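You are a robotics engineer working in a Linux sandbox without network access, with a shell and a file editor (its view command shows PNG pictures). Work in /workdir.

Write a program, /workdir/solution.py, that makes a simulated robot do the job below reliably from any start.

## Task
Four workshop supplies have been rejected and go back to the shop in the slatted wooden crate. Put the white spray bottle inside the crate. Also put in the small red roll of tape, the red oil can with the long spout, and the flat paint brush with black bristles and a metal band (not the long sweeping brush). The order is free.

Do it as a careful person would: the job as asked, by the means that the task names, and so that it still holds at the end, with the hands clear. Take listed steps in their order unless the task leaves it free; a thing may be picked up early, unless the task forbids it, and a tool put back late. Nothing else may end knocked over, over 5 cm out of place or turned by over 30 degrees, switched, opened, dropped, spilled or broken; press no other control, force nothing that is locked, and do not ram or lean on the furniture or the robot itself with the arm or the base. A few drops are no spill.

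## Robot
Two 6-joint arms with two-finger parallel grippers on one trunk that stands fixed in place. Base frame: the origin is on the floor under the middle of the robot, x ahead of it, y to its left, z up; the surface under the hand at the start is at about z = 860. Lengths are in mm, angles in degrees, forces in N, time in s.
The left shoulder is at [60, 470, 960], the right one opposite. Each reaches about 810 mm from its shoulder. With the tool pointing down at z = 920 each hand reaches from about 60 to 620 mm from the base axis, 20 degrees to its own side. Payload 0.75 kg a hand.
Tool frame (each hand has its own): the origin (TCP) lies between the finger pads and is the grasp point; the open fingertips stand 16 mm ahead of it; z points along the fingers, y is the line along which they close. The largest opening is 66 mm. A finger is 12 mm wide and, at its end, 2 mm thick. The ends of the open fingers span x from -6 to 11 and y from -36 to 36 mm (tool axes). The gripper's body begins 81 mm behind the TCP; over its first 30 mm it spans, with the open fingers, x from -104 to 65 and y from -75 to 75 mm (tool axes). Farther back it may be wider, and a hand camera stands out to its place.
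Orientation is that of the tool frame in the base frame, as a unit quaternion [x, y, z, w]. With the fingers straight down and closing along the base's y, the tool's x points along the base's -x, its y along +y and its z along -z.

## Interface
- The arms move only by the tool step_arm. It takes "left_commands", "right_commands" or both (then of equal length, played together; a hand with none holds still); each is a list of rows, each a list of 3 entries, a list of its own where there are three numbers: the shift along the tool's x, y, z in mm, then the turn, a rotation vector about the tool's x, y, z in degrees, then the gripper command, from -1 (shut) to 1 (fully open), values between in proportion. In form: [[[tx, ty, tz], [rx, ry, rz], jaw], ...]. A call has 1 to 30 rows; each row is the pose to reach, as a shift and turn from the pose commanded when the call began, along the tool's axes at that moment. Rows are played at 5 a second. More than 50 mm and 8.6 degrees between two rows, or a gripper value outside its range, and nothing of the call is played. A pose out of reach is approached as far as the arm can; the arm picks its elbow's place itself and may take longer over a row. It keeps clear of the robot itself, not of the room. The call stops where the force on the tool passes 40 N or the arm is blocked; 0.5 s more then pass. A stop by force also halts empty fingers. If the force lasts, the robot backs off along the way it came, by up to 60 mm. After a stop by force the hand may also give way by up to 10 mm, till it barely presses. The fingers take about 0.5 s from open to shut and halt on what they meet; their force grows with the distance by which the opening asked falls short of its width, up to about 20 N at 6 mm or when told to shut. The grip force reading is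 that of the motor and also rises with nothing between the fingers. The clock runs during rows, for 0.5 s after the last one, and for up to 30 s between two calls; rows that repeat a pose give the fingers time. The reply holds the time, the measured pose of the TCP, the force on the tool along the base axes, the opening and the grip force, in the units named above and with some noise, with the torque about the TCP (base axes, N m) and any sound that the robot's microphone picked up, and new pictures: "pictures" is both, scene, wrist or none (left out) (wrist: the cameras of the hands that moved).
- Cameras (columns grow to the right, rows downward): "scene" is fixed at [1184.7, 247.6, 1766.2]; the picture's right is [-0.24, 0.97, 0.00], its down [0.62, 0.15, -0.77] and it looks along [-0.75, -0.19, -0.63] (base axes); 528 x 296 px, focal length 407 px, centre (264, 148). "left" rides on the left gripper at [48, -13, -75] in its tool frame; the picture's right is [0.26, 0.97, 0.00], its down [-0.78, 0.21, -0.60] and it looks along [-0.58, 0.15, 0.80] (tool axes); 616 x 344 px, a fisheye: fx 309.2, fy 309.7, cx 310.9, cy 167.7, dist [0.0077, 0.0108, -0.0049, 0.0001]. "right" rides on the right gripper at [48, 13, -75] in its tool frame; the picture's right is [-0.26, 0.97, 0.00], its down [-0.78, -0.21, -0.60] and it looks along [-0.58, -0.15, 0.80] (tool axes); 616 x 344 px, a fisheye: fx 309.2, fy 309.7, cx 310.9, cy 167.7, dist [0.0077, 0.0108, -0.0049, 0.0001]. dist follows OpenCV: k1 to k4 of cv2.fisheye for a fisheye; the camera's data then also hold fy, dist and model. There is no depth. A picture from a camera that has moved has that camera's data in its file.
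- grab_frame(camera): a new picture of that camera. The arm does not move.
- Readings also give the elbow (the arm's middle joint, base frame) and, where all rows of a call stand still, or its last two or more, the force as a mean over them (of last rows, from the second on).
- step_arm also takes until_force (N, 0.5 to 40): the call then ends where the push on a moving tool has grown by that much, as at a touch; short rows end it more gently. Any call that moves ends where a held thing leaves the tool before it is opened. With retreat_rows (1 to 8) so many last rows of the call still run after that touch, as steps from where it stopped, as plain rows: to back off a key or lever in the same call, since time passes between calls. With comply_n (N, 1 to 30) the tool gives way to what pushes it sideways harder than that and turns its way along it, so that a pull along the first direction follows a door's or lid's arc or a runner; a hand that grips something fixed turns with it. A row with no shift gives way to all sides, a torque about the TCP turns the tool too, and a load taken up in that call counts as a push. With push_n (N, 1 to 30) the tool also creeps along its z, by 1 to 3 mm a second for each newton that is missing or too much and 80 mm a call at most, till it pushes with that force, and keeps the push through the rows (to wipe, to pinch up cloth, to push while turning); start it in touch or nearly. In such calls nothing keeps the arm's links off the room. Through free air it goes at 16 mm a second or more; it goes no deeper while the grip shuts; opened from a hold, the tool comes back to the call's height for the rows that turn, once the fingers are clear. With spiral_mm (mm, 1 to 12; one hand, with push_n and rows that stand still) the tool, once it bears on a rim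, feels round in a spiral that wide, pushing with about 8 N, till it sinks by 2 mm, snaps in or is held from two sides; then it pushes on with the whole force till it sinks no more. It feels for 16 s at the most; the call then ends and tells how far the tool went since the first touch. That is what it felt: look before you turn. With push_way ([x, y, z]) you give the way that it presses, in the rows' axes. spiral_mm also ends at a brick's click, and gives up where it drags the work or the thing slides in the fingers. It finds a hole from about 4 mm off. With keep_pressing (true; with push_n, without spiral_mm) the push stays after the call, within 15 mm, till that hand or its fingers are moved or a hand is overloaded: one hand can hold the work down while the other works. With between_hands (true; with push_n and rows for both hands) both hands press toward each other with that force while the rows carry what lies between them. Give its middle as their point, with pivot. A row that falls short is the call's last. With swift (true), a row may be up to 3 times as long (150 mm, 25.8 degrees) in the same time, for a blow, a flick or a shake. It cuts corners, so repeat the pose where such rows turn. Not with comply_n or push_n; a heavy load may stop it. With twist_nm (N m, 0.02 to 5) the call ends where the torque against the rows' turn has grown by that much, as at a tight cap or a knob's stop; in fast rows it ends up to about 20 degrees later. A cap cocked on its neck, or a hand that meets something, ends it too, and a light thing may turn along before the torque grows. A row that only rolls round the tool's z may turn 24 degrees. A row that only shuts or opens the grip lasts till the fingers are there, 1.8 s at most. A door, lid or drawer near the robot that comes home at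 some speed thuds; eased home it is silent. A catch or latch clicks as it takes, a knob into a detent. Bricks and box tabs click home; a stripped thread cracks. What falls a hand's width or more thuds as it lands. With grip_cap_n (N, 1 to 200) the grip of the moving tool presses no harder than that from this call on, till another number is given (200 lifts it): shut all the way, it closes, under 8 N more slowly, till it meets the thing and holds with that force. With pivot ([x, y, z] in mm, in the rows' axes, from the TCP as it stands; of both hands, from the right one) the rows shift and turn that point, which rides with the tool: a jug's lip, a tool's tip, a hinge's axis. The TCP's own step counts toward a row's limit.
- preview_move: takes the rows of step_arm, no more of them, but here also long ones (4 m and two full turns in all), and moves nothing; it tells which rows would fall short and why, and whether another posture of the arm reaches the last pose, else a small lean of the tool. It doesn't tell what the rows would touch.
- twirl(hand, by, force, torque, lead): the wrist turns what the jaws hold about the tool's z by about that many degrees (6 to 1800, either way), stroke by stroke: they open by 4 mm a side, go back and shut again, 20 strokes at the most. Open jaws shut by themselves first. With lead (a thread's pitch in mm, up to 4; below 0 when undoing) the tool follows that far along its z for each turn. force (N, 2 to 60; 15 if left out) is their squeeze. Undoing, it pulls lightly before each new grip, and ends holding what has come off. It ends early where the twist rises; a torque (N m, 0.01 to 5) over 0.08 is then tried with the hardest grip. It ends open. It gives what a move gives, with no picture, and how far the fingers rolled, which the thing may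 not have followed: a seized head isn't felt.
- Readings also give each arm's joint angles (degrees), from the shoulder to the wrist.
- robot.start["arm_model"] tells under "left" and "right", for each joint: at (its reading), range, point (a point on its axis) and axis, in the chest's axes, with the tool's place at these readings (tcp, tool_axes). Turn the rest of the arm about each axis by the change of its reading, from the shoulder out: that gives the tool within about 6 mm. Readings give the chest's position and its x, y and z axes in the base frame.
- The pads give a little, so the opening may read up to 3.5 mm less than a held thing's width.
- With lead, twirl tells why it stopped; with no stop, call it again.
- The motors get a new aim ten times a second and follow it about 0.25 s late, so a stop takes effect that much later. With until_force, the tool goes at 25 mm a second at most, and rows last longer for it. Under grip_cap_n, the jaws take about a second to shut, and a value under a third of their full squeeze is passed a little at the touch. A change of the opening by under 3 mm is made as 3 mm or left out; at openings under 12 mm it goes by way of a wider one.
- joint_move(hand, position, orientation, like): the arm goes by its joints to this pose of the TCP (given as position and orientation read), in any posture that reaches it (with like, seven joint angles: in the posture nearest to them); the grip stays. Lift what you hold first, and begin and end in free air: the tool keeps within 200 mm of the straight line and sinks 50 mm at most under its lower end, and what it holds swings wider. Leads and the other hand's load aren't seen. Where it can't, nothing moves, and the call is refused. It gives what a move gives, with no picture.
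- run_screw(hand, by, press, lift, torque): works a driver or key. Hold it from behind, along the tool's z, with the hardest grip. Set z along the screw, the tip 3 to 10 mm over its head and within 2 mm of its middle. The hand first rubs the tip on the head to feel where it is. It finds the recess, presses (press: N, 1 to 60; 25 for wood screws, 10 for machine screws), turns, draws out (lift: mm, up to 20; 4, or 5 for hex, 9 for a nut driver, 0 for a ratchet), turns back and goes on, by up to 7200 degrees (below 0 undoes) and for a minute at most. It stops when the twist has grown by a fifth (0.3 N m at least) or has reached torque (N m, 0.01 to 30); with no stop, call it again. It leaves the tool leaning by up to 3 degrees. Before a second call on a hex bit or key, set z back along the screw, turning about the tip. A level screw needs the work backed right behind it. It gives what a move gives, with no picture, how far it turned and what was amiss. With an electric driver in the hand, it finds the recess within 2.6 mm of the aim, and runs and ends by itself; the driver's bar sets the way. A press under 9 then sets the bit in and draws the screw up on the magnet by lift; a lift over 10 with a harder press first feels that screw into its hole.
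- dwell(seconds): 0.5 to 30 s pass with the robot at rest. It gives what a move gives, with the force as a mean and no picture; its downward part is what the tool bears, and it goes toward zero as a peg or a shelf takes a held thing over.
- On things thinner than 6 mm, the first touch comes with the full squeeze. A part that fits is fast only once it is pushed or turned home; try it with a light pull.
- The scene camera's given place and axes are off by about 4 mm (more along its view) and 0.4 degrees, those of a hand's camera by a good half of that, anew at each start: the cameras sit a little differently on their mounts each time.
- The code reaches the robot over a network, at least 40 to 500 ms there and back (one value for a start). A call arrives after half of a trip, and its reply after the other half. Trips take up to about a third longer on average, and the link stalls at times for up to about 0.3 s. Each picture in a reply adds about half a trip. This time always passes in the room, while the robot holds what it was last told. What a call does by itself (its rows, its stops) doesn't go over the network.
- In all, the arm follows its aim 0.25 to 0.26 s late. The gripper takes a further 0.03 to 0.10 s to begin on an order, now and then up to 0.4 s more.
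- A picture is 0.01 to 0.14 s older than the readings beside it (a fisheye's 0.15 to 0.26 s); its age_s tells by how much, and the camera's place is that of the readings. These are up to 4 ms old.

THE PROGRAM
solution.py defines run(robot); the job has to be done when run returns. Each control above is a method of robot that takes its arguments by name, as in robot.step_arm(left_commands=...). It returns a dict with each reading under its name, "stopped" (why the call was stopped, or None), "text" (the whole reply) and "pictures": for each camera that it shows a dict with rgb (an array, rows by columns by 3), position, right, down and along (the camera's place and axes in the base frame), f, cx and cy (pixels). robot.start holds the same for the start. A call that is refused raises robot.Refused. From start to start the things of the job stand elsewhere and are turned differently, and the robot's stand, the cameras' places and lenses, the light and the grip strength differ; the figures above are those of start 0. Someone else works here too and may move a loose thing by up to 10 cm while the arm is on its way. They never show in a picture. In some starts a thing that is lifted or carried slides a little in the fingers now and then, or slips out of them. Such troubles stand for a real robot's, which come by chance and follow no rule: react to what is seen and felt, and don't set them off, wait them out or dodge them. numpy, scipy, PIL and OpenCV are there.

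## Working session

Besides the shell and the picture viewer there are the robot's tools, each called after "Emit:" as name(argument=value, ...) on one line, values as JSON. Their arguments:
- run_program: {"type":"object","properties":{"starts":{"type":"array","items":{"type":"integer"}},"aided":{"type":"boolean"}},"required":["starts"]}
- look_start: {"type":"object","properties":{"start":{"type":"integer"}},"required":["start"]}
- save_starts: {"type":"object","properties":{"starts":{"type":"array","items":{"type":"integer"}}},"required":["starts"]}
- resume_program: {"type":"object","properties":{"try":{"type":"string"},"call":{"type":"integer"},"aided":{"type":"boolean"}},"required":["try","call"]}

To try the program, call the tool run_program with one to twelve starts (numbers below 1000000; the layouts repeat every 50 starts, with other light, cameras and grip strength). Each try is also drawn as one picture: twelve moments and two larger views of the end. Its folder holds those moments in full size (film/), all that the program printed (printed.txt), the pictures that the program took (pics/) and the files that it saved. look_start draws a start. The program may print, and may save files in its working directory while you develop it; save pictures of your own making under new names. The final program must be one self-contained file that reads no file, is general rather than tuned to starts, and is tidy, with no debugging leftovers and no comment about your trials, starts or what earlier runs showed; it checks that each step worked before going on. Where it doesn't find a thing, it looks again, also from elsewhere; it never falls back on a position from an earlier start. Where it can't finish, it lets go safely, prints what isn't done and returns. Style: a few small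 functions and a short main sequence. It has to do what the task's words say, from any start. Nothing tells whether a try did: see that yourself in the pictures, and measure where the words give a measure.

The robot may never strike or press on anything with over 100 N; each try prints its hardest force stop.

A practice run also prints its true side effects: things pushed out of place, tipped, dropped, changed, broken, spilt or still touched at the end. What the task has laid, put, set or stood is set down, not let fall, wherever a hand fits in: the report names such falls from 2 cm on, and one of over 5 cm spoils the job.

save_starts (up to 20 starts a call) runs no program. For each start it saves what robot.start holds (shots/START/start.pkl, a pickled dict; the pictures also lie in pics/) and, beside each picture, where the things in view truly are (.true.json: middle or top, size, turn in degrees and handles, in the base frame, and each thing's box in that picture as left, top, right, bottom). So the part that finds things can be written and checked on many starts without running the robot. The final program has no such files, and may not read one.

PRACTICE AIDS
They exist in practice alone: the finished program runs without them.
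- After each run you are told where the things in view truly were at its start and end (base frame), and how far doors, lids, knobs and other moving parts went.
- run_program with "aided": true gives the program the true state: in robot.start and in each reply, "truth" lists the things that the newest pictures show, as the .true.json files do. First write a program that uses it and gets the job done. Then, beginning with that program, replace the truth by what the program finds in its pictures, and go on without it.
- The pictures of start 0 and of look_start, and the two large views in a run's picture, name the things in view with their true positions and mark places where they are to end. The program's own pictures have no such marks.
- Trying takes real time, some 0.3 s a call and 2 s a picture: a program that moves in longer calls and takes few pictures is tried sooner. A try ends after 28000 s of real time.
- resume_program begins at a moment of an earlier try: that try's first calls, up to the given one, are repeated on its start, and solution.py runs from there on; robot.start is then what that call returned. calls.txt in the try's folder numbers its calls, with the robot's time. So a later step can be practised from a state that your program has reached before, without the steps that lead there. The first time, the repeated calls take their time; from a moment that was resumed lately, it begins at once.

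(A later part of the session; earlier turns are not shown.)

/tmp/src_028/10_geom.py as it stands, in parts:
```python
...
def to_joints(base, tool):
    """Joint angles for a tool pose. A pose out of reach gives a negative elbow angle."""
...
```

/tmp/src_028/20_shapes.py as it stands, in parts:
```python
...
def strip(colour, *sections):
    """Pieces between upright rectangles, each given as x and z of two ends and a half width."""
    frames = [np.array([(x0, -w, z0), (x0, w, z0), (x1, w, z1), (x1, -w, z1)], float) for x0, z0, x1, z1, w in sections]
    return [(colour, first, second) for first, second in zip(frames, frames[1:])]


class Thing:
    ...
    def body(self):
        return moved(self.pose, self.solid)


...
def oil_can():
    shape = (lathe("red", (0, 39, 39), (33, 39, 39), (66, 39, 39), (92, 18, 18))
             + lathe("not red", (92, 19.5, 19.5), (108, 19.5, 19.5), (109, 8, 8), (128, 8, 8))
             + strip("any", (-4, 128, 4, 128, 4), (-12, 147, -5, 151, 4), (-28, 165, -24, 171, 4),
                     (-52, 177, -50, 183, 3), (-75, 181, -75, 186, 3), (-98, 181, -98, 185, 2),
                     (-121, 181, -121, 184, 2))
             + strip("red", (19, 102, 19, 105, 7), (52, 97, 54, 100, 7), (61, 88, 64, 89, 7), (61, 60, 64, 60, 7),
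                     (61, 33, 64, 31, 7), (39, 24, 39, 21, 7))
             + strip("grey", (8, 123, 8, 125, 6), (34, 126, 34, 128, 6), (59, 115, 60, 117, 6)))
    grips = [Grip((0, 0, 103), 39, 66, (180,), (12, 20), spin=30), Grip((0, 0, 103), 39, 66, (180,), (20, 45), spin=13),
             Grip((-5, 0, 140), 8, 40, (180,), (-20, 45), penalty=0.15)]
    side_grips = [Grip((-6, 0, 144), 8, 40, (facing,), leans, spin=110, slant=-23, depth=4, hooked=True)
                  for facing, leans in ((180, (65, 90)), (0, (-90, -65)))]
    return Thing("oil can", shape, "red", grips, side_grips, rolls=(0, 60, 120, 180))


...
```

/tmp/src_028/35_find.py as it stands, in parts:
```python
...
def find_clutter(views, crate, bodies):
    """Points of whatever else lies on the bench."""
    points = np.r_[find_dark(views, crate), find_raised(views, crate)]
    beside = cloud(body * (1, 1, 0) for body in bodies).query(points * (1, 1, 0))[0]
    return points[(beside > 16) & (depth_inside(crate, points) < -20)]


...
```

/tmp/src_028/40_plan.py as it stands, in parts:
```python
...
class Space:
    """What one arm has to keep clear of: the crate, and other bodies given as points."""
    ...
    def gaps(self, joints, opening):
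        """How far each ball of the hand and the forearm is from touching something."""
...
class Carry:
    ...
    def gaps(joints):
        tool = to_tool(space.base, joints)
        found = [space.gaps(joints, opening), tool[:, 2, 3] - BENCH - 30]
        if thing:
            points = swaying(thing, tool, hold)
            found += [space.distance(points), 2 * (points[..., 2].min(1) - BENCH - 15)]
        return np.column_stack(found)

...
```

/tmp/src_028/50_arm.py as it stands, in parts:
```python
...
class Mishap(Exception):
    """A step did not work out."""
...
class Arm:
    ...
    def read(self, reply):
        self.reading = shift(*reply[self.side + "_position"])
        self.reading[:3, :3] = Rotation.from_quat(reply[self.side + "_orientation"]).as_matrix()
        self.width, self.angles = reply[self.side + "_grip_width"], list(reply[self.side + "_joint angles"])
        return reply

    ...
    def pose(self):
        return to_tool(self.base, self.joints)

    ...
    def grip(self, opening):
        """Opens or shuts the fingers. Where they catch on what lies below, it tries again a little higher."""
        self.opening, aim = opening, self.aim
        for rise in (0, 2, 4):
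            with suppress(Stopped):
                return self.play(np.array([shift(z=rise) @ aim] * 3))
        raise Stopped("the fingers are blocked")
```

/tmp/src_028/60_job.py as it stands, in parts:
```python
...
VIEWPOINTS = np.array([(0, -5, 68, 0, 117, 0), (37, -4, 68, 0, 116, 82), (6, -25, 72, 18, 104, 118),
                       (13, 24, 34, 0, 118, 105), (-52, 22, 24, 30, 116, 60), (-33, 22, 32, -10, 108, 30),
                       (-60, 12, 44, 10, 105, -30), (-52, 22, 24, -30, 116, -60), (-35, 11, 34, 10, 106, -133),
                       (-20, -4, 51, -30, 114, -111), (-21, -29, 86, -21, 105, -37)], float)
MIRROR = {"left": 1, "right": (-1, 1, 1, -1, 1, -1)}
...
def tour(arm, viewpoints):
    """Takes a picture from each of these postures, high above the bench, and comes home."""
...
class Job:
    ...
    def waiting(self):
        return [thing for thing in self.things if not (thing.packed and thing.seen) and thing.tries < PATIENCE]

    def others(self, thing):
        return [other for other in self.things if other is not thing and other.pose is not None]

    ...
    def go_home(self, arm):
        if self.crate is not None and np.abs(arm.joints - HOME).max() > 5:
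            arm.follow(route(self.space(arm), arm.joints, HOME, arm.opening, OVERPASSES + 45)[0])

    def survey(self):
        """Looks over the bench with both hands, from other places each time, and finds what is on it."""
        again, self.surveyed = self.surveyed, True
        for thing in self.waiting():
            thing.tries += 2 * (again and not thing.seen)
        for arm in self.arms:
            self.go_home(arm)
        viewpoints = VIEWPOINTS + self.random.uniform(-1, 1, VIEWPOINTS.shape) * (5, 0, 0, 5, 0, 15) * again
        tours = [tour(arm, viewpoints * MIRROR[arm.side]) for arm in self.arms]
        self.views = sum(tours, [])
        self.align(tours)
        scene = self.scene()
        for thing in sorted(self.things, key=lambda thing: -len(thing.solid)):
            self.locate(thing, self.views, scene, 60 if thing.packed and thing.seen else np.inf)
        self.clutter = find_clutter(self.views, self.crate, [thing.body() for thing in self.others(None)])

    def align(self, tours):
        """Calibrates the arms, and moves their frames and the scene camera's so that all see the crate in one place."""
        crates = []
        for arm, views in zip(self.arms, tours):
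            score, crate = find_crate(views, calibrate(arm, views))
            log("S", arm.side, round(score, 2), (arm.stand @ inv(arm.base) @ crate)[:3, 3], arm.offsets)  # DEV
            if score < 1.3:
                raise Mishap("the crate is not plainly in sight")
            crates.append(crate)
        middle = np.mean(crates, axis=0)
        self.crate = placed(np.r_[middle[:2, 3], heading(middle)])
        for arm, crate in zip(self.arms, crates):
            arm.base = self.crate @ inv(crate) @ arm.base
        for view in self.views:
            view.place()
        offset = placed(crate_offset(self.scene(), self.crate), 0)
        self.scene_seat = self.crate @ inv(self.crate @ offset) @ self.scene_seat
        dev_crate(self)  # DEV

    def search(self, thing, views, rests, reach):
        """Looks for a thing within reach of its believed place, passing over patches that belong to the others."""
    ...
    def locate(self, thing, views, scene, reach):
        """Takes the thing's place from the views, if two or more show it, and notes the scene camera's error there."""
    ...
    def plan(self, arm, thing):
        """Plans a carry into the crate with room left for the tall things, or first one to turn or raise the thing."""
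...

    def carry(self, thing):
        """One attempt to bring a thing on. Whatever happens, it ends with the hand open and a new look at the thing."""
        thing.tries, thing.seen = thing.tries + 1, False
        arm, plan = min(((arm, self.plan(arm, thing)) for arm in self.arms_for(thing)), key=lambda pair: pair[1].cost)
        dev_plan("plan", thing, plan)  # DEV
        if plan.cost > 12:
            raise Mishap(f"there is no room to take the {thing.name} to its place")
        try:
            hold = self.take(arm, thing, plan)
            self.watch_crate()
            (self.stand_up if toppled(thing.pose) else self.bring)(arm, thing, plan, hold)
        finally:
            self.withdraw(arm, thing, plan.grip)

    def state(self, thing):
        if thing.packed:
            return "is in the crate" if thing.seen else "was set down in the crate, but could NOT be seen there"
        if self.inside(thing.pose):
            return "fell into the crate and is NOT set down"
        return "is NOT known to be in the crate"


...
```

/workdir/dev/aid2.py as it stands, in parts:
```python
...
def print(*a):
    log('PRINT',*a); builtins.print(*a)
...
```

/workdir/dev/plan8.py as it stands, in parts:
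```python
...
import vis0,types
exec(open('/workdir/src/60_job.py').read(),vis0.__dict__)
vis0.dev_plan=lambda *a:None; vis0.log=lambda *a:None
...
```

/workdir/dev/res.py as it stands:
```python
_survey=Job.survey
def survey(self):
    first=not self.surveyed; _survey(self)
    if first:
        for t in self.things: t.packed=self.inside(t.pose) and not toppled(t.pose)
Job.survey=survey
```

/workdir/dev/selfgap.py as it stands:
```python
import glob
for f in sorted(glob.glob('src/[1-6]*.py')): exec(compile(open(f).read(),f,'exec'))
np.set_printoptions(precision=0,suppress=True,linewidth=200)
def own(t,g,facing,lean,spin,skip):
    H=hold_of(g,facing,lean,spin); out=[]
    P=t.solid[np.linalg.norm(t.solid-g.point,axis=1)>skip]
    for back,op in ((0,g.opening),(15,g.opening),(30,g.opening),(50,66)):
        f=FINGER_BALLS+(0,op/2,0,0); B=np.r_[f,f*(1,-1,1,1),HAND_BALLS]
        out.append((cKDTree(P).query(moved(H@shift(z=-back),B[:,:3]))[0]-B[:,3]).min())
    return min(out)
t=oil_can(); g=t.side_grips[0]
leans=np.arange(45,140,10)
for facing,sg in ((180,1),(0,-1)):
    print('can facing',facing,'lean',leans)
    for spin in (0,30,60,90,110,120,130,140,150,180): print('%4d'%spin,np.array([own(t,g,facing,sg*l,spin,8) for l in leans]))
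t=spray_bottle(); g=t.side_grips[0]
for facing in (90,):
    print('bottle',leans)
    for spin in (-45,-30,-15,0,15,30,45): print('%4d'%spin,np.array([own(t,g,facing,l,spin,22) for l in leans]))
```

```bash
cd /workdir && python dev/selfgap.py; ls runs/031_start225/pics | head -60 | tr '\n' ' '
```

```text
can facing 180 lean [ 45  55  65  75  85  95 105 115 125 135]
   0 [ 12.  12.  12.  13.  13.  13.  13.   2. -10.  -7.]
  30 [11. 11. 12. 12. 12. 13.  8. -1. -9. -7.]
  60 [10. 11. 11. 12. 12. 13. 10.  4. -4. -8.]
  90 [10. 11. 12. 12. 12. 13. 12.  9. -2. -9.]
 110 [  3.  10.  12.  12.  13.  13.  12.   2. -12. -11.]
 120 [ -3.   6.  12.  12.  12.  13.   8.  -5. -13.  -9.]
 130 [ -9.   1.  11.  12.  12.  13.   3.  -8. -12. -14.]
 140 [ -9.  -2.   8.  11.  12.  13.  -1. -13. -10. -12.]
 150 [-11.  -8.   7.  12.  12.   9.  -6.  -8. -12. -11.]
 180 [-25. -19.   0.   1.  -5.   3. -12. -11. -14. -19.]
can facing 0 lean [ 45  55  65  75  85  95 105 115 125 135]
   0 [ 12.  12.  12.  13.  13.  13.  13.  12.   1. -14.]
  30 [ 11.  11.  12.  12.  12.  13.   8.  -1.  -9. -16.]
  60 [ 10.  11.  11.  12.  12.  13.  10.   4.  -4. -10.]
  90 [ 10.  11.  12.  12.  12.  13.  12.  10.   0. -12.]
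 110 [  3.  10.  12.  12.  13.  13.  12.   3. -10. -19.]
 120 [ -3.   6.  12.  12.  12.  13.  12.  -4. -18. -22.]
 130 [ -9.   1.  11.  12.  12.  13.   6. -13. -26. -25.]
 140 [ -9.  -2.   8.  11.  12.  13.  -2. -19. -25. -26.]
 150 [-11.  -8.   7.  12.  12.  12.  -8. -27. -17. -23.]
 180 [-25. -19. -10. -13.  -3.   4. -20. -16. -14. -19.]
bottle [ 45  55  65  75  85  95 105 115 125 135]
 -45 [-10.  -8.  -7.  -3.  -3.   2.   9.   3.  -7. -11.]
 -30 [-10.  -8.  -6.  -3.   1.   6.  11.   6.  -8. -12.]
 -15 [-6. -4. -1.  2.  6.  9. 12. 11. -2. -7.]
   0 [ -2.   4.   7.  10.  12.  13.  12.  10.  -5. -12.]
  15 [-6. -2.  5. 12. 13. 13. 12. 11. -2. -7.]
  30 [ -5.  -3.   3.   9.  13.  13.  12.   6.  -8. -12.]
  45 [ -6.  -1.   6.   9.  14.  14.  13.   3.  -7. -11.]
287_scene.json 287_scene.png 289_left.json 289_left.png 290_right.json 290_right.png 295_left.json 295_left.png 298_left.json 298_left.png 301_left.json 301_left.png 304_left.json 304_left.png 307_left.json 307_left.png 311_left.json 311_left.png 314_left.json 314_left.png 317_left.json 317_left.png 320_left.json 320_left.png 323_left.json 323_left.png 326_left.json 326_left.png 330_right.json 330_right.png 334_right.json 334_right.png 337_right.json 337_right.png 340_right.json 340_right.png 343_right.json 343_right.png 346_right.json 346_right.png 349_right.json 349_right.png 352_right.json 352_right.png 356_right.json 356_right.png 359_right.json 359_right.png 362_right.json 362_right.png 364_scene.json 364_scene.png 365_scene.json 365_scene.png 370_left.json 370_left.png 371_scene.json 371_scene.png 374_left.json 374_left.png 
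```

```bash
cd /workdir && python - <<'EOF'
import re
p='src/20_shapes.py'; s=open(p).read()
assert 'spin=110' in s
s=s.replace('spin=110','spin=150'); open(p,'w').write(s)
p='src/60_job.py'; s=open(p).read()
i=s.index('    def survey(self):'); j=s.index('    def align(self')
print(s[i:j])
EOF
grep -h "^P plan" runs/0[12]*/log.txt runs/03*/log.txt 2>/dev/null | sed -E 's/.*cost ([0-9.]+).*/\1/' | sort -n | tail -30 | tr '\n' ' '; grep -n "plan.cost > 12" src/60_job.py
```

```text
    def survey(self):
        """Looks over the bench with both hands, from other places each time, and finds what is on it."""
        again, self.surveyed = self.surveyed, True
        for thing in self.waiting():
            thing.tries += 2 * (again and not thing.seen)
        for arm in self.arms:
            self.go_home(arm)
        viewpoints = VIEWPOINTS + self.random.uniform(-1, 1, VIEWPOINTS.shape) * (5, 0, 0, 5, 0, 15) * again
        tours = [tour(arm, viewpoints * MIRROR[arm.side]) for arm in self.arms]
        self.views = sum(tours, [])
        self.align(tours)
        scene = self.scene()
        for thing in sorted(self.things, key=lambda thing: -len(thing.solid)):
            self.locate(thing, self.views, scene, 60 if thing.packed and thing.seen else np.inf)
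        self.clutter = find_clutter(self.views, self.crate, [thing.body() for thing in self.others(None)])


3.60 3.89 4.07 4.10 4.17 5.48 5.71 6.21 6.64 8.10 8.28 13.28 14.72 15.24 16.74 18.84 19.43 24.91 25.68 30.77 39.34 46.44 52.59 59.35 90.18 93.44 109.25 109.31 175.35 192.61 249:        if plan.cost > 12:
```

```bash
cd /workdir && grep -H "^P plan" runs/0[123]*/log.txt 2>/dev/null | awk '{for(i=1;i<=NF;i++) if($i=="cost") c=$(i+1); if(c>3 && c<13) print}' | cut -c1-200
```

```text
runs/015_start8/log.txt:P plan spray bottle 2 cost 4.10 gaps [ 88.  89. -13.  28.  89.  88.  38.  84.  87.  89.  30.  inf] strain 1 [  1.3 -83.9   0.   -0.2  -0.6  -0.6   0.    0. ] spot [ 234.  -803.
runs/015_start9/log.txt:P plan spray bottle 2 cost 4.17 gaps [76. 86. -5.  8. 91. 88. 41. 81. 85. 87. 50. inf] strain 10 [  1.5 -89.1   0.   -0.3  -0.   -0.2   0.    0. ] spot [ 308.4 -569.4] -43
runs/018_start13/log.txt:P plan oil can 0 cost 5.48 gaps [-4. 18. -4. 19. 10. inf] strain 9 [ 0.8 17.8 30.  -0.2  0.7  0.1  0.   0. ] spot [494.9  84.2] 161
runs/018_start22/log.txt:P plan oil can 2 cost 4.07 gaps [ 2. -0. 76. 75. -0. inf] strain 5 [  0.3 -18.8   0.   -1.    0.2   0.8   0.    0. ] spot [368.7 -18. ] -80
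runs/018_start25/log.txt:P plan oil can 2 cost 6.64 gaps [87. 85. 42. 59. 42. 44. 95. inf] strain 32 [  0.4 -19.8   0.   -1.    1.   -0.8   0.    0. ] spot [403.3 201.6] -139
runs/018_start25/log.txt:P plan oil can 2 cost 3.16 gaps [ 4.  7. 47. 47. 12.  0.] strain 2 [ 0.5 36.1  0.  -0.9  0.1 -0.6  0.   0. ] spot [381.2 -82. ] 98
runs/018_start35/log.txt:P plan spray bottle 2 cost 6.21 gaps [70. 95. -3. 57. 61. 58. 78. 84. 89. 93. 37. inf] strain 23 [  0.6 -90.    0.   -1.   -0.8   0.5   0.    0. ] spot [ 407.2 -428.3] 89
runs/018_start35/log.txt:P plan spray bottle 1 cost 8.28 gaps [84. 87. -3. 57. 61. 58. 90. 91. 91. 89. 38. inf] strain 33 [ 1.3 90.   0.  -1.  -0.9  0.5  0.   0. ] spot [ 406.7 -434.6] 88
runs/024_start117/log.txt:P plan oil can 2 cost 3.89 gaps [ 1. 81. 15. 95. 13.  0.] strain 4 [ 0.9 38.2  0.  -0.1  0.8 -0.2  0.   0. ] spot [490.8  -8.6] 151
runs/025_start217/log.txt:P plan oil can 2 cost 3.60 gaps [-0. 80.  8. 95. 12. 22.] strain 4 [ 0.5 39.6  0.  -0.3  0.9 -0.1  0.   0. ] spot [476.1  -0.7] 168
runs/031_start225/log.txt:P plan oil can 4 cost 8.10 gaps [66. -7. 39. 87. 78. -4. 28.  8. 62. 93. 90. 10. inf] strain 1 [  0.5 -67.3 110.   -1.    0.9  -0.4   0.    0. ] spot [303.9 298.6] -78
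runs/031_start225/log.txt:P plan oil can 3 cost 5.71 gaps [86. -9. 57. 86. 84. 20. 50.  8. 27. 61. 90. 17. inf] strain 0 [ 0.2 65.1 70.8 -1.   0.4  0.1  0.   0. ] spot [308.3 223.3] 19
```

```bash
cd /workdir && python - <<'EOF'
p='src/60_job.py'; s=open(p).read()
i=s.index('    def survey(self):'); j=s.index('    def align(self')
new='''    def survey(self):
        """Looks over the bench with both hands, from other places each time. A thing not found loses two attempts."""
        again, self.surveyed = self.surveyed, True
        viewpoints = VIEWPOINTS + self.random.uniform(-1, 1, VIEWPOINTS.shape) * (5, 0, 0, 5, 0, 15) * again
        try:
            for arm in self.arms:
                self.go_home(arm)
            tours = [tour(arm, viewpoints * MIRROR[arm.side]) for arm in self.arms]
            self.views = sum(tours, [])
            self.align(tours)
            scene = self.scene()
            for thing in sorted(self.things, key=lambda thing: -len(thing.solid)):
                self.locate(thing, self.views, scene, 60 if thing.packed and thing.seen else np.inf)
            self.clutter = find_clutter(self.views, self.crate, [thing.body() for thing in self.others(None)])
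        finally:
            for thing in self.waiting():
                thing.tries += 2 * (not thing.seen)

'''
s=s[:i]+new+s[j:]
open(p,'w').write(s)
i=s.index('    def carry(self'); j=s.index('    def state(self')
print(s[i:j])
EOF
```

```text
    def carry(self, thing):
        """One attempt to bring a thing on. Whatever happens, it ends with the hand open and a new look at the thing."""
        thing.tries, thing.seen = thing.tries + 1, False
        arm, plan = min(((arm, self.plan(arm, thing)) for arm in self.arms_for(thing)), key=lambda pair: pair[1].cost)
        dev_plan("plan", thing, plan)  # DEV
        if plan.cost > 12:
            raise Mishap(f"there is no room to take the {thing.name} to its place")
        try:
            hold = self.take(arm, thing, plan)
            self.watch_crate()
            (self.stand_up if toppled(thing.pose) else self.bring)(arm, thing, plan, hold)
        finally:
            self.withdraw(arm, thing, plan.grip)
```

```bash
cd /workdir && python - <<'EOF'
p='src/60_job.py'; s=open(p).read()
old='''        if plan.cost > 12:
            raise Mishap(f"there is no room to take the {thing.name} to its place")
'''
new='''        gripping = to_joints(arm.base, thing.pose[None] @ plan.hold)
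        if plan.cost > 12 or Space(arm.base, self.crate, []).gaps(gripping, plan.grip.opening).min() < -5:
            thing.tries += 2
            raise Mishap(f"there is no room to take the {thing.name} to its place")
'''
assert old in s
open(p,'w').write(s.replace(old,new))
EOF
# how often would the new guard have refused plans that were executed in logged runs?
grep -H "^P plan" runs/02*/log.txt runs/03*/log.txt 2>/dev/null | python -c "
import sys,re
n=0
for l in sys.stdin:
    g=[float(x) for x in re.search(r'gaps \[([^\]]*)\]',l).group(1).split()]; n+=1
    if g[1]<3: print(l[:170].strip())
print(n)"
bash dev/mk.sh dev/res.py
```

```text
runs/023_start109/log.txt:P plan paint brush 0 cost 13.28 gaps [ 26. -13.  27.  29. -10.  30.   7.  inf] strain 0 [ 1.8 25.8  0.  -0.7 -0.2  0.   7.8 -6.5] spot [142.4 -5
runs/023_start109/log.txt:P plan paint brush 0 cost 18.84 gaps [ 26. -20.  28.  30. -11.  31.   6.  inf] strain 0 [ 1.7 25.1  0.  -0.6 -0.2  0.   2.3 -5.3] spot [140.9 -5
runs/023_start109/log.txt:P plan paint brush 0 cost 14.72 gaps [ 21. -15.  40. -12.  28.  38.] strain 0 [ 1.3 19.4  0.  -0.1 -0.   0.5 13.4 -1.1] spot [410.3 -23.1] -109
runs/023_start109/log.txt:P plan paint brush 0 cost 25.68 gaps [ 48. -22.  47.  57. -19.  58.   9.  inf] strain 0 [ 1.4 19.7  0.  -1.  -0.3  0.   6.8 -0.5] spot [114.5 -6
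runs/023_start109/log.txt:P plan paint brush 0 cost 39.34 gaps [ 15. -26.  32. -26.  28.  inf] strain 0 [ 1.8 22.5  0.  -0.2  0.   0.5  5.6 -3.5] spot [408.8 -21. ] -105
runs/031_start225/log.txt:P plan oil can 4 cost 8.10 gaps [66. -7. 39. 87. 78. -4. 28.  8. 62. 93. 90. 10. inf] strain 1 [  0.5 -67.3 110.   -1.    0.9  -0.4   0.    0. ]
runs/031_start225/log.txt:P plan oil can 3 cost 5.71 gaps [86. -9. 57. 86. 84. 20. 50.  8. 27. 61. 90. 17. inf] strain 0 [ 0.2 65.1 70.8 -1.   0.4  0.1  0.   0. ] spot [3
236
```

Emit:
resume_program(try="030_start225", call=247, aided=true)

```text
start 225: the program ran to its end; ended at 1500 s after 424 calls; force stops 0; side effects: none; picture: runs/032_start225/film.png
truly, at the start (base frame, mm): spray bottle middle [327.0, -374.0, 995.0], turned -37.0 degrees; wooden crate middle [520.0, -90.0, 965.0], turned -180.0 degrees; insulating tape middle [469.0, -425.0, 869.0], turned -73.0 degrees; oil can middle [476.0, 161.0, 953.0], turned -35.0 degrees; paint brush middle [350.0, 310.0, 868.0], turned 172.0 degrees; spray bottle trigger middle [298.0, -352.0, 1085.0], turned to -0.0 degrees (shut 0.0, open 20.0); hex bolt middle [532.0, -488.0, 888.0], turned -163.0 degrees; hex bolt middle [552.0, -423.0, 866.0], turned -109.0 degrees; hex bolt middle [553.0, -371.0, 866.0], turned 83.0 degrees; pine test block middle [585.0, 550.0, 879.0], turned -177.0 degrees; safety goggles middle [370.0, 790.0, 897.0], turned -80.0 degrees; hex nut middle [588.0, -482.0, 864.0], turned 180.0 degrees; hex nut middle [601.0, -394.0, 864.0], turned -134.0 degrees; hex nut middle [618.0, -419.0, 864.0], turned -157.0 degrees; 9/16 inch spanner middle [615.0, 345.0, 864.0], turned -172.0 degrees; flat washer middle [636.0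, -472.0, 861.0], turned -169.0 degrees
truly, at the end (base frame, mm): spray bottle middle [579.0, -144.0, 1007.0], turned -104.0 degrees; wooden crate middle [516.0, -107.0, 965.0], turned -177.0 degrees; insulating tape middle [391.0, -158.0, 881.0], turned 67.0 degrees; oil can middle [489.0, -39.0, 965.0], turned 152.0 degrees; paint brush middle [447.0, -95.0, 880.0], turned -52.0 degrees; hex bolt middle [532.0, -488.0, 888.0], turned -163.0 degrees; hex bolt middle [552.0, -423.0, 866.0], turned -109.0 degrees; hex bolt middle [553.0, -371.0, 866.0], turned 83.0 degrees; pine test block middle [585.0, 550.0, 879.0], turned -177.0 degrees; safety goggles middle [370.0, 790.0, 897.0], turned -80.0 degrees; hex nut middle [588.0, -482.0, 864.0], turned 180.0 degrees
truly, parts that move: spray bottle trigger turns from 0 (shut) to 20 (open) degrees: -0 at the start, -0 to -0 on the way, -0 at the end; hanger wheel turns from 0 (shut) to 360 (open) degrees: 0 at the start, 0 to 0 on the way, 0 at the end
Setback: stopped in row 18 (left hand): the arm was blocked (hand on something outside); the commanded pose is now the measured one
Setback: there is no room to take the oil can to its place
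The paint brush is in the crate.
The roll of tape is in the crate.
The oil can is in the crate.
The spray bottle is in the crate.
```

```bash
cd /workdir; grep -vE "grab_frame|^skew" runs/032_start225/log.txt | cut -c1-210 | awk 'NR>50' | head -150
```

```text
T oil can [381.0, 133.0, 893.0] -48.0 86 [815.0, 971.0]
T paint brush [451.0, -79.0, 880.0] -54.0 0 [872.0, 889.0]
   #83 step_arm left 20 t 757.8 p [304.7  86.7 880.1] f [ 5.1 -6.5  6.7] w 40.2 0.8  
   #84 step_arm left 20 t 762.0 p [298.2  94.7 888.1] f [-0.2 -0.5  1.5] w 40.6 1.2 stopped in row 18 (left hand): the arm was blocked (hand on something outside); the commanded pose is now the measured one 
T wooden crate [516.0, -109.0, 965.0] -176.0 0 [860.0, 1070.0]
T insulating tape [392.0, -160.0, 881.0] 67.0 0 [872.0, 891.0]
T oil can [385.0, 114.0, 895.0] -59.0 83 [807.0, 984.0]
T paint brush [448.0, -97.0, 880.0] -52.0 0 [872.0, 889.0]
   #85 step_arm left 3 t 763.4 p [298.2  94.7 888.1] f [-0.6 -1.2  1.7] w 40.2 1.0  
   #86 step_arm left 7 t 765.7 p [287.5 127.1 939. ] f [  8.5 -11.7  -3.8] w 40.2 0.0  
   #87 step_arm left 3 t 767.3 p [287.6 129.4 938.7] f [ 8.7 -9.3 -4.1] w 65.9 0.0  
gaps [47, 47, 47] [0.01, 0.01, 0.01]
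   #90 step_arm left 20 t 775.3 p [ 320.6  372.1 1165.5] f [ 1.3 -1.2 -9.2] w 65.9 0.1  
   #91 step_arm left 7 t 777.5 p [ 302.3  472.4 1202.2] f [  1.   -0.9 -10.2] w 65.9 0.1  
   #92 step_arm left 17 t 781.7 p [ 231.2  549.7 1274.7] f [ 5.2 -2.3 14.8] w 65.9 0.2  
   #95 step_arm left 20 t 788.4 p [ 282.8  179.1 1246.1] f [ -7.   12.6 -18. ] w 65.9 0.0  
   #96 step_arm left 1 t 789.4 p [ 272.4  159.5 1240.9] f [ -6.9  13.2 -18.7] w 65.9 0.1  
   #99 step_arm left 17 t 795.5 p [ 259.   302.5 1300.8] f [10.4 -5.4 15.1] w 65.9 0.0  
   #102 step_arm left 14 t 801.0 p [ 306.4  470.2 1199.5] f [12.4 -0.9 11. ] w 65.9 0.0  
F locate oil can [478.  130.3 899. ] -61 LYING z[-87. -49.   0.] x[ 25. -44.  87.] d [-34.4 -37.4] seen 5  0.91/83 0.86/87 0.86/87 0.74/92 0.76/85
PRINT Setback: stopped in row 18 (left hand): the arm was blocked (hand on something outside); the commanded pose is now the measured one
   #104 step_arm left 4 t 808.3 p [ 302.8  445.4 1200.9] f [ -0.4   0.6 -10.5] w 65.9 0.0  
   #107 step_arm left 10 t 813.0 p [ 262.2  615.7 1200.4] f [ 0.5 -0.8  7.6] w 65.9 0.1  
   #110 step_arm left 10 t 817.9 p [ 230.1  564.5 1276.7] f [ 6.1 -0.5 14.3] w 65.9 0.0  
   #113 step_arm left 10 t 822.6 p [ 441.6  562.4 1200.6] f [-19.5  -3.4 -20.8] w 65.9 0.0  
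   #116 step_arm left 13 t 827.9 p [ 384.8  258.6 1287.5] f [ -1.2   2.5 -11.1] w 65.9 0.0  
   #119 step_arm left 10 t 832.6 p [ 383.5  201.6 1238.9] f [ 9.3 -7.5 15.9] w 65.9 0.1  
   #122 step_arm left 6 t 836.5 p [ 294.9  170.9 1244. ] f [ 10.2 -14.6  18.9] w 65.9 0.1  
   #125 step_arm left 11 t 841.5 p [ 176.9  103.5 1287.9] f [-10.9  14.9 -25.1] w 65.9 0.1  
   #128 step_arm left 20 t 848.1 p [ 382.7  287.  1303.4] f [10.8 -7.7 16.4] w 65.9 0.0  
   #131 step_arm left 8 t 852.4 p [ 257.9  294.8 1303.1] f [10.2 -5.8 15.3] w 65.9 0.2  
   #134 step_arm left 12 t 857.5 p [ 189.6  352.  1217.7] f [ 4.7 -3.7 11.6] w 65.9 0.1  
   #137 step_arm left 8 t 862.0 p [ 304.9  467.3 1201.4] f [-10.2  -1.2 -15.7] w 65.9 0.2  
   #138 step_arm right 4 t 863.6 p [ 300.2 -442.4 1198.5] f [11.2 -0.4 11.3] w 65.9 0.0  
   #141 step_arm right 10 t 868.3 p [ 261.6 -610.3 1197. ] f [ 0.   1.1 -1.3] w 65.9 0.0  
   #144 step_arm right 10 t 873.0 p [ 229.  -559.5 1270.7] f [ 3.9 -3.9 11. ] w 65.9 0.1  
   #147 step_arm right 10 t 877.8 p [ 440.7 -557.2 1196.6] f [-20.1   4.7 -20. ] w 65.9 0.0  
   #150 step_arm right 14 t 883.2 p [ 381.9 -257.1 1274.8] f [ 0.  -0.7 -9.6] w 65.9 0.0  
   #153 step_arm right 9 t 887.7 p [ 379.3 -202.9 1233. ] f [ 4.8  4.5 10.9] w 65.9 0.0  
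   #156 step_arm right 6 t 891.8 p [ 290.8 -169.9 1236.6] f [11.4 15.9 20.4] w 65.9 0.1  
   #159 step_arm right 11 t 896.7 p [ 176. -106. 1284.] f [-12.  -15.5 -25. ] w 65.9 0.0  
   #162 step_arm right 20 t 903.4 p [ 378.5 -284.6 1294.6] f [13.9  9.4 21.2] w 65.9 0.0  
   #165 step_arm right 8 t 907.7 p [ 253.8 -294.4 1297.4] f [ 9.9  5.4 16.1] w 65.9 0.1  
   #168 step_arm right 12 t 912.8 p [ 185.1 -349.7 1212.6] f [ 5.5  1.9 12. ] w 65.9 0.1  
   #171 step_arm right 8 t 917.2 p [ 298.1 -465.8 1200.1] f [ -9.4   0.5 -14.4] w 65.9 0.0  
S left 2.65 [ 512.9 -109.2  854.9] [ 0.   0.4 -0.2  0.2  1.5  0.3]
S right 3.39 [ 520.7 -114.9  862. ] [ 0.  -0.3 -0.1 -1.3 -0.7  2.5]
CRATE [ 516.8 -112.1] 3.5 scene [-2.5 -1.6] [0.83, 0.83] cpu 86
F locate spray bottle [ 332.3 -377.   860. ] -35 err [4.2 0.4] 2 d [1.1 1.5] seen 7  0.70/94 0.71/82 0.69/73 0.37/101 0.70/49 0.54/55
F locate oil can [476.8 130.7 899. ] -58 LYING z[-85. -53.   0.] x[ 26. -42.  87.] d [-1.2  0.4] seen 12  0.90/84 0.83/90 0.95/79 0.89/83 0.79/92 0.69/96
F locate paint brush [445.4 -96.6 872. ] -53 err [-3.5  2.8] 0 d [ -4.9 -22.9] seen 8  0.86/69 0.75/71 0.69/65 0.75/48 0.69/51 0.69/50
F locate roll of tape [ 391.4 -162.8  872. ] -90 err [-0.9 -0.9] -156 d [ -1.2 -26.3] seen 3  0.82/34 0.70/34 0.85/21 0.69/12 0.57/2 -
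P ideal oil can 2 cost 4.59 gaps [-2. 13. 14.  0.] strain 4 [ 0.4 40.   0.  -0.2  0.8 -0.2  0.   0. ] spot [485.4 -35.6] 153
P option oil can 4 cost 7.56 gaps [ 61. -12.  38.  90.  71.   7.  28.  11.  46.  88.  93.  21.  inf] strain 1 [  0.8 -90.   58.4  -0.9   0.8   0.    0.    0. ] spot [325.  261.7] 6
P plan oil can 4 cost 7.56 gaps [ 61. -12.  38.  90.  71.   7.  28.  11.  46.  88.  93.  21.  inf] strain 1 [  0.8 -90.   58.4  -0.9   0.8   0.    0.    0. ] spot [325.  261.7] 6
PRINT Setback: there is no room to take the oil can to its place
   #174 step_arm left 2 t 958.9 p [ 305.5  479.4 1201.7] f [ 3.2 -0.9  0.5] w 65.9 0.0  
   #177 step_arm left 8 t 963.2 p [ 243.1  639.3 1197.9] f [-0.9 -1.5  2.6] w 65.9 0.1  
   #180 step_arm left 14 t 968.6 p [ 231.1  558.  1279. ] f [ 4.3  1.2 11.8] w 65.9 0.1  
   #183 step_arm left 11 t 973.5 p [ 450.5  529.4 1201.7] f [-20.3  -2.1 -20.2] w 65.9 0.1  
   #186 step_arm left 14 t 979.0 p [ 373.1  237.2 1278.1] f [ 0.3  0.3 -8.7] w 65.9 0.1  
   #189 step_arm left 6 t 982.9 p [ 391.   206.4 1234.7] f [ 16.6 -12.3  20.4] w 65.9 0.1  
   #192 step_arm left 11 t 987.9 p [ 307.1  183.7 1250.3] f [ 11.3 -14.6  18.8] w 65.9 0.1  
   #195 step_arm left 7 t 992.1 p [ 255.4  134.6 1280.1] f [-10.2   8.7 -17.1] w 65.9 0.1  
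   #198 step_arm left 20 t 998.8 p [ 391.9  312.1 1305. ] f [13.9 -9.7 24. ] w 65.9 0.1  
   #201 step_arm left 10 t 1003.5 p [ 259.4  298.8 1302.9] f [ 9.  -6.  15.4] w 65.9 0.1  
   #204 step_arm left 12 t 1008.5 p [ 186.3  350.8 1213.6] f [ 4.5 -3.7 13.6] w 65.9 0.1  
   #207 step_arm left 8 t 1012.8 p [ 302.8  470.3 1202.2] f [ -9.5  -2.4 -15.8] w 65.9 0.0  
   #208 step_arm right 2 t 1014.0 p [ 302.8 -476.  1198.6] f [ 9.9  0.9 13.2] w 65.9 0.1  
   #211 step_arm right 8 t 1018.3 p [ 243.7 -633.4 1196.4] f [-2.3  3.1 -3. ] w 65.9 0.1  
   #214 step_arm right 14 t 1024.0 p [ 232.6 -551.9 1272. ] f [ 4.2 -2.9  6.2] w 65.9 0.0  
   #217 step_arm right 10 t 1028.7 p [ 447.7 -522.7 1195.1] f [-20.7   2.9 -19.9] w 65.9 0.1  
   #220 step_arm right 13 t 1034.0 p [ 371.7 -238.3 1270.2] f [ 3.8  2.8 -1.1] w 65.9 0.0  
   #223 step_arm right 6 t 1038.0 p [ 384.  -206.5 1230.9] f [ 9.8  8.1 13.5] w 65.9 0.0  
   #226 step_arm right 11 t 1042.9 p [ 307.1 -183.7 1238.6] f [11.7 15.3 18.3] w 65.9 0.0  
   #229 step_arm right 7 t 1047.2 p [ 253.1 -135.4 1272.8] f [-10.8 -10.  -18.3] w 65.9 0.0  
   #232 step_arm right 20 t 1053.9 p [ 390.7 -307.6 1294.8] f [14.  10.  22.2] w 65.9 0.1  
   #235 step_arm right 10 t 1058.6 p [ 256.7 -297.3 1295.9] f [10.5  6.2 15.7] w 65.9 0.0  
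   #238 step_arm right 12 t 1063.7 p [ 182.5 -348.7 1211.9] f [ 6.3  0.2 12.3] w 65.9 0.1  
   #241 step_arm right 8 t 1068.0 p [ 300.5 -464.4 1200.3] f [ -9.6   0.9 -16.6] w 65.9 0.0  
S left 2.67 [ 513.  -109.1  854.2] [ 0.   0.5 -0.2  0.2  1.5  0.3]
S right 3.23 [ 520.8 -114.5  860.3] [ 0.  -0.2 -0.  -1.3 -0.7  2.5]
CRATE [ 516.9 -111.8] 3.6 scene [-2.4 -1.4] [0.83, 0.83] cpu 155
F locate spray bottle [ 331.6 -380.3  860. ] -38 err [ 3.  -2.8] -0 d [-0.7 -3.2] seen 10  0.70/130 0.65/110 0.82/66 0.60/79 0.65/73 0.39/104
F locate oil can [478.3 129.8 899. ] -60 LYING z[-87. -50.   0.] x[ 25. -43.  87.] d [ 1.5 -0.9] seen 11  0.89/86 0.82/91 0.86/87 0.87/86 0.66/93 0.92/64
F locate paint brush [445.4 -97.  872. ] -52 err [-3.6  2.3] 0 d [ 0.  -0.4] seen 8  0.73/70 0.70/52 0.76/41 0.84/36 0.75/29 0.72/29
F locate roll of tape [ 392.  -162.9  872. ] 100 err [-0.5 -1. ] 33 d [ 0.6 -0.1] seen 5  0.84/35 0.74/35 0.84/30 0.83/20 0.82/15 0.58/9
P ideal oil can 2 cost 4.60 gaps [-2. 13. 14.  0.] strain 4 [ 0.9 40.   0.  -0.2  0.8 -0.2  0.   0. ] spot [484.5 -35.4] 153
P option oil can 4 cost 1.50 gaps [57.  3. 58. 92. 66. 17. 50. 16. 36. 78. 94. 23. inf] strain 0 [  0.4 -90.   63.9  -1.    0.9   0.1   0.    0. ] spot [320.5 273.8] 26
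P option oil can 3 cost 1.52 gaps [64.  3. 58. 68. 55. 17. 50. 16. 36. 79. 82. 23. inf] strain 0 [ 0.2 90.  63.9 -1.   0.9  0.1  0.   0. ] spot [318.9 276. ] 26
P plan oil can 4 cost 1.50 gaps [57.  3. 58. 92. 66. 17. 50. 16. 36. 78. 94. 23. inf] strain 0 [  0.4 -90.   63.9  -1.    0.9   0.1   0.    0. ] spot [320.5 273.8] 26
gaps [17, 17, 17] [0.19, 0.19, 0.19]
   #244 step_arm left 20 t 1114.1 p [344.2 148.9 981. ] f [ 1.8 -1.9  7.2] w 65.9 0.0  
F watch oil can [479.7 130.9 899. ] -60 LYING z[-87. -50.   0.] x[ 25. -43.  87.] d [1.3 1.1] seen 2 rel 0.98 0.77/74 0.88/92
   #248 step_arm left 6 t 1119.3 p [322.8  77.1 939.3] f [-6.7 12.7  0.6] w 65.9 0.2  
F watch oil can [476.5 130.1 899. ] -58 LYING z[-85. -53.   0.] x[ 27. -42.  87.] d [-9.  -3.9] seen 1 rel 0.95 0.36/82 0.90/91
   #252 step_arm left 5 t 1124.2 p [356.3  75.5 911.7] f [-8.7 11.2  1.7] w 40.2 0.0  
   #253 step_arm left 3 t 1125.6 p [362.7  68.  900.5] f [-9.  12.2  2.8] w 40.2 0.2  
M at [-0.  -1.6  2.7]
   #254 step_arm left 3 t 1127.2 p [363.6  67.4 900.7] f [-5.4  5.6  3.9] w 13.3 32.5  
C [ 0.  -0.2 -0. ] [0.83, 0.83]
   #256 step_arm left 20 t 1132.7 p [ 370.6  134.5 1012.1] f [ 14.8 -10.8  -4.8] w 5.5 33.2  
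T oil can [363.0, 161.0, 971.0] -19.0 14 [858.0, 1084.0]
   #257 step_arm left 15 t 1136.5 p [ 314.8  277.7 1016.1] f [13.6 -1.8 -7.8] w 5.5 32.8  
T oil can [289.0, 280.0, 977.0] -8.0 23 [869.0, 1086.0]
   #258 step_arm left 3 t 1137.8 p [ 316.1  278.4 1001.1] f [2.6 0.9 4.7] w 5.5 33.5  
T oil can [291.0, 282.0, 963.0] -8.0 22 [854.0, 1071.0]
   #259 step_arm left 3 t 1140.5 p [ 315.7  278.5 1000.6] f [-2.5 -1.6  2. ] w 49.9 0.1  
T oil can [276.0, 248.0, 953.0] -8.0 0 [860.0, 1046.0]
   #260 step_arm left 3 t 1141.8 p [ 315.7  278.5 1000.6] f [-2.2 -0.7  0.6] w 49.9 0.1  
   #261 step_arm left 7 t 1144.2 p [ 312.3  336.9 1010.9] f [  0.1  -1.5 -11.1] w 49.9 0.1  
   #262 step_arm left 3 t 1146.6 p [ 311.8  337.1 1011.2] f [-2.3 -1.3 -0.7] w 65.9 0.1  
gaps [44, 44, 44] [0.01, 0.01, 0.01]
   #265 step_arm left 20 t 1154.3 p [ 308.5  448.5 1182.6] f [  0.9   1.2 -10.2] w 65.9 0.1  
   #266 step_arm left 2 t 1155.5 p [ 302.3  470.7 1204.9] f [ 1.5  0.9 -9.5] w 65.9 0.1  
   #267 step_arm left 18 t 1160.0 p [ 229.5  558.9 1281.5] f [ 4.   3.2 10.8] w 65.9 0.1  
   #270 step_arm left 11 t 1164.9 p [ 450.3  526.7 1202.1] f [-20.1  -1.1 -20.4] w 65.9 0.0  
   #273 step_arm left 20 t 1171.8 p [ 185.3  352.9 1215. ] f [ 5.7  1.5 12.9] w 65.9 0.0  
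   #276 step_arm left 8 t 1176.2 p [ 303.3  471.  1202.1] f [-10.6  -0.8 -15.4] w 65.9 0.0  
F locate oil can [306.6 239.2 860. ] -5 err [-0.7 -4.7] 4 d [-13.9 -34.6] seen 5  0.88/84 0.87/82 0.86/72 0.81/74 0.74/68
P option oil can 2 cost 4.98 gaps [-1. 32. 13. 22.  7.  0.] strain 5 [ 0.9 39.4  0.  -0.2  0.8 -0.2  0.   0. ] spot [479.7 -35.7] 154
P plan oil can 2 cost 4.98 gaps [-1. 32. 13. 22.  7.  0.] strain 5 [ 0.9 39.4  0.  -0.2  0.8 -0.2  0.   0. ] spot [479.7 -35.7] 154
gaps [22, 22, 22] [0.14, 0.14, 0.14]
   #278 step_arm left 20 t 1194.7 p [ 357.2  300.  1131.6] f [-14.4   6.2  -9.8] w 65.9 0.2  
   #279 step_arm left 9 t 1197.4 p [ 364.   229.1 1065.4] f [-15.5   9.7  -8.7] w 65.9 0.0  
F watch oil can [303.1 241.1 860. ] -7 err [-4.2 -2.8] 1 d [-3.5  1.9] seen 2 rel 0.94 0.92/26 0.69/69
   #283 step_arm left 7 t 1202.6 p [ 334.7  232.7 1041.6] f [ 3.5 -0.6  5. ] w 65.9 0.1  
F watch oil can [309.2 239.6 860. ] -3 err [ 1.8 -4.3] 5 d [2.6 0.4] seen 1 rel 0.96 0.92/8 0.69/68
   #287 step_arm left 4 t 1207.2 p [ 312.6  236.1 1013.5] f [ 18.1 -10.1   2.6] w 40.2 0.1  
   #288 step_arm left 3 t 1208.6 p [ 303.2  237.2 1002.8] f [16.9 -9.3  1.8] w 40.2 0.1  
M at [0.4 0.3 0.8]
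   #289 step_arm left 3 t 1210.2 p [ 302.7  236.9 1002.4] f [13.2 -9.  -0.7] w 16.8 33.8  
T oil can [276.0, 245.0, 954.0] -7.0 2 [860.0, 1049.0]
C [ 0.  -0.2 -0.1] [0.83, 0.83]
gaps [2, 2, 2] [1.01, 1.03, 1.05]
   #291 step_arm left 5 t 1217.4 p [ 302.6  237.1 1044.2] f [ -0.7  -0.1 -14.2] w 16.8 32.9  
T oil can [276.0, 245.0, 996.0] -8.0 2 [901.0, 1090.0]
M leg [0.  0.4 1.7] [27.3 68.8]
   #292 step_arm left 20 t 1222.2 p [ 455.1  166.9 1209.5] f [  1.1   1.2 -10.4] w 16.8 33.1  
T oil can [457.0, 140.0, 1156.0] 93.0 1 [1062.0, 1249.0]
   #293 step_arm left 15 t 1226.1 p [ 361.8   43.  1321.3] f [ 4.8 -7.3 11.2] w 16.4 32.9  
T oil can [392.0, 18.0, 1272.0] 137.0 10 [1163.0, 1380.0]
M leg [-3.  -3.5  4.5] [25.2 26. ]
   #294 step_arm left 18 t 1230.5 p [ 472.4  -30.4 1049.1] f [-20.7  29.6 -16.2] w 16.4 32.6  
T oil can [492.0, -38.0, 990.0] 151.0 11 [881.0, 1099.0]
M leg [-0.4  1.6 -5.3] [52.8 26.4]
   #295 step_arm left 4 t 1232.1 p [ 478.2  -39.  1027.1] f [ 10.9 -19.   15.1] w 16.4 33.4  
T oil can [500.0, -47.0, 969.0] 150.0 8 [864.0, 1075.0]
M leg [ 1.7 -1.3  7.6] [52.9 31.4]
   #296 step_arm left 3 t 1233.6 p [ 475.1  -43.4 1027.9] f [  7.9 -16.7  10.6] w 39.8 0.1  
```

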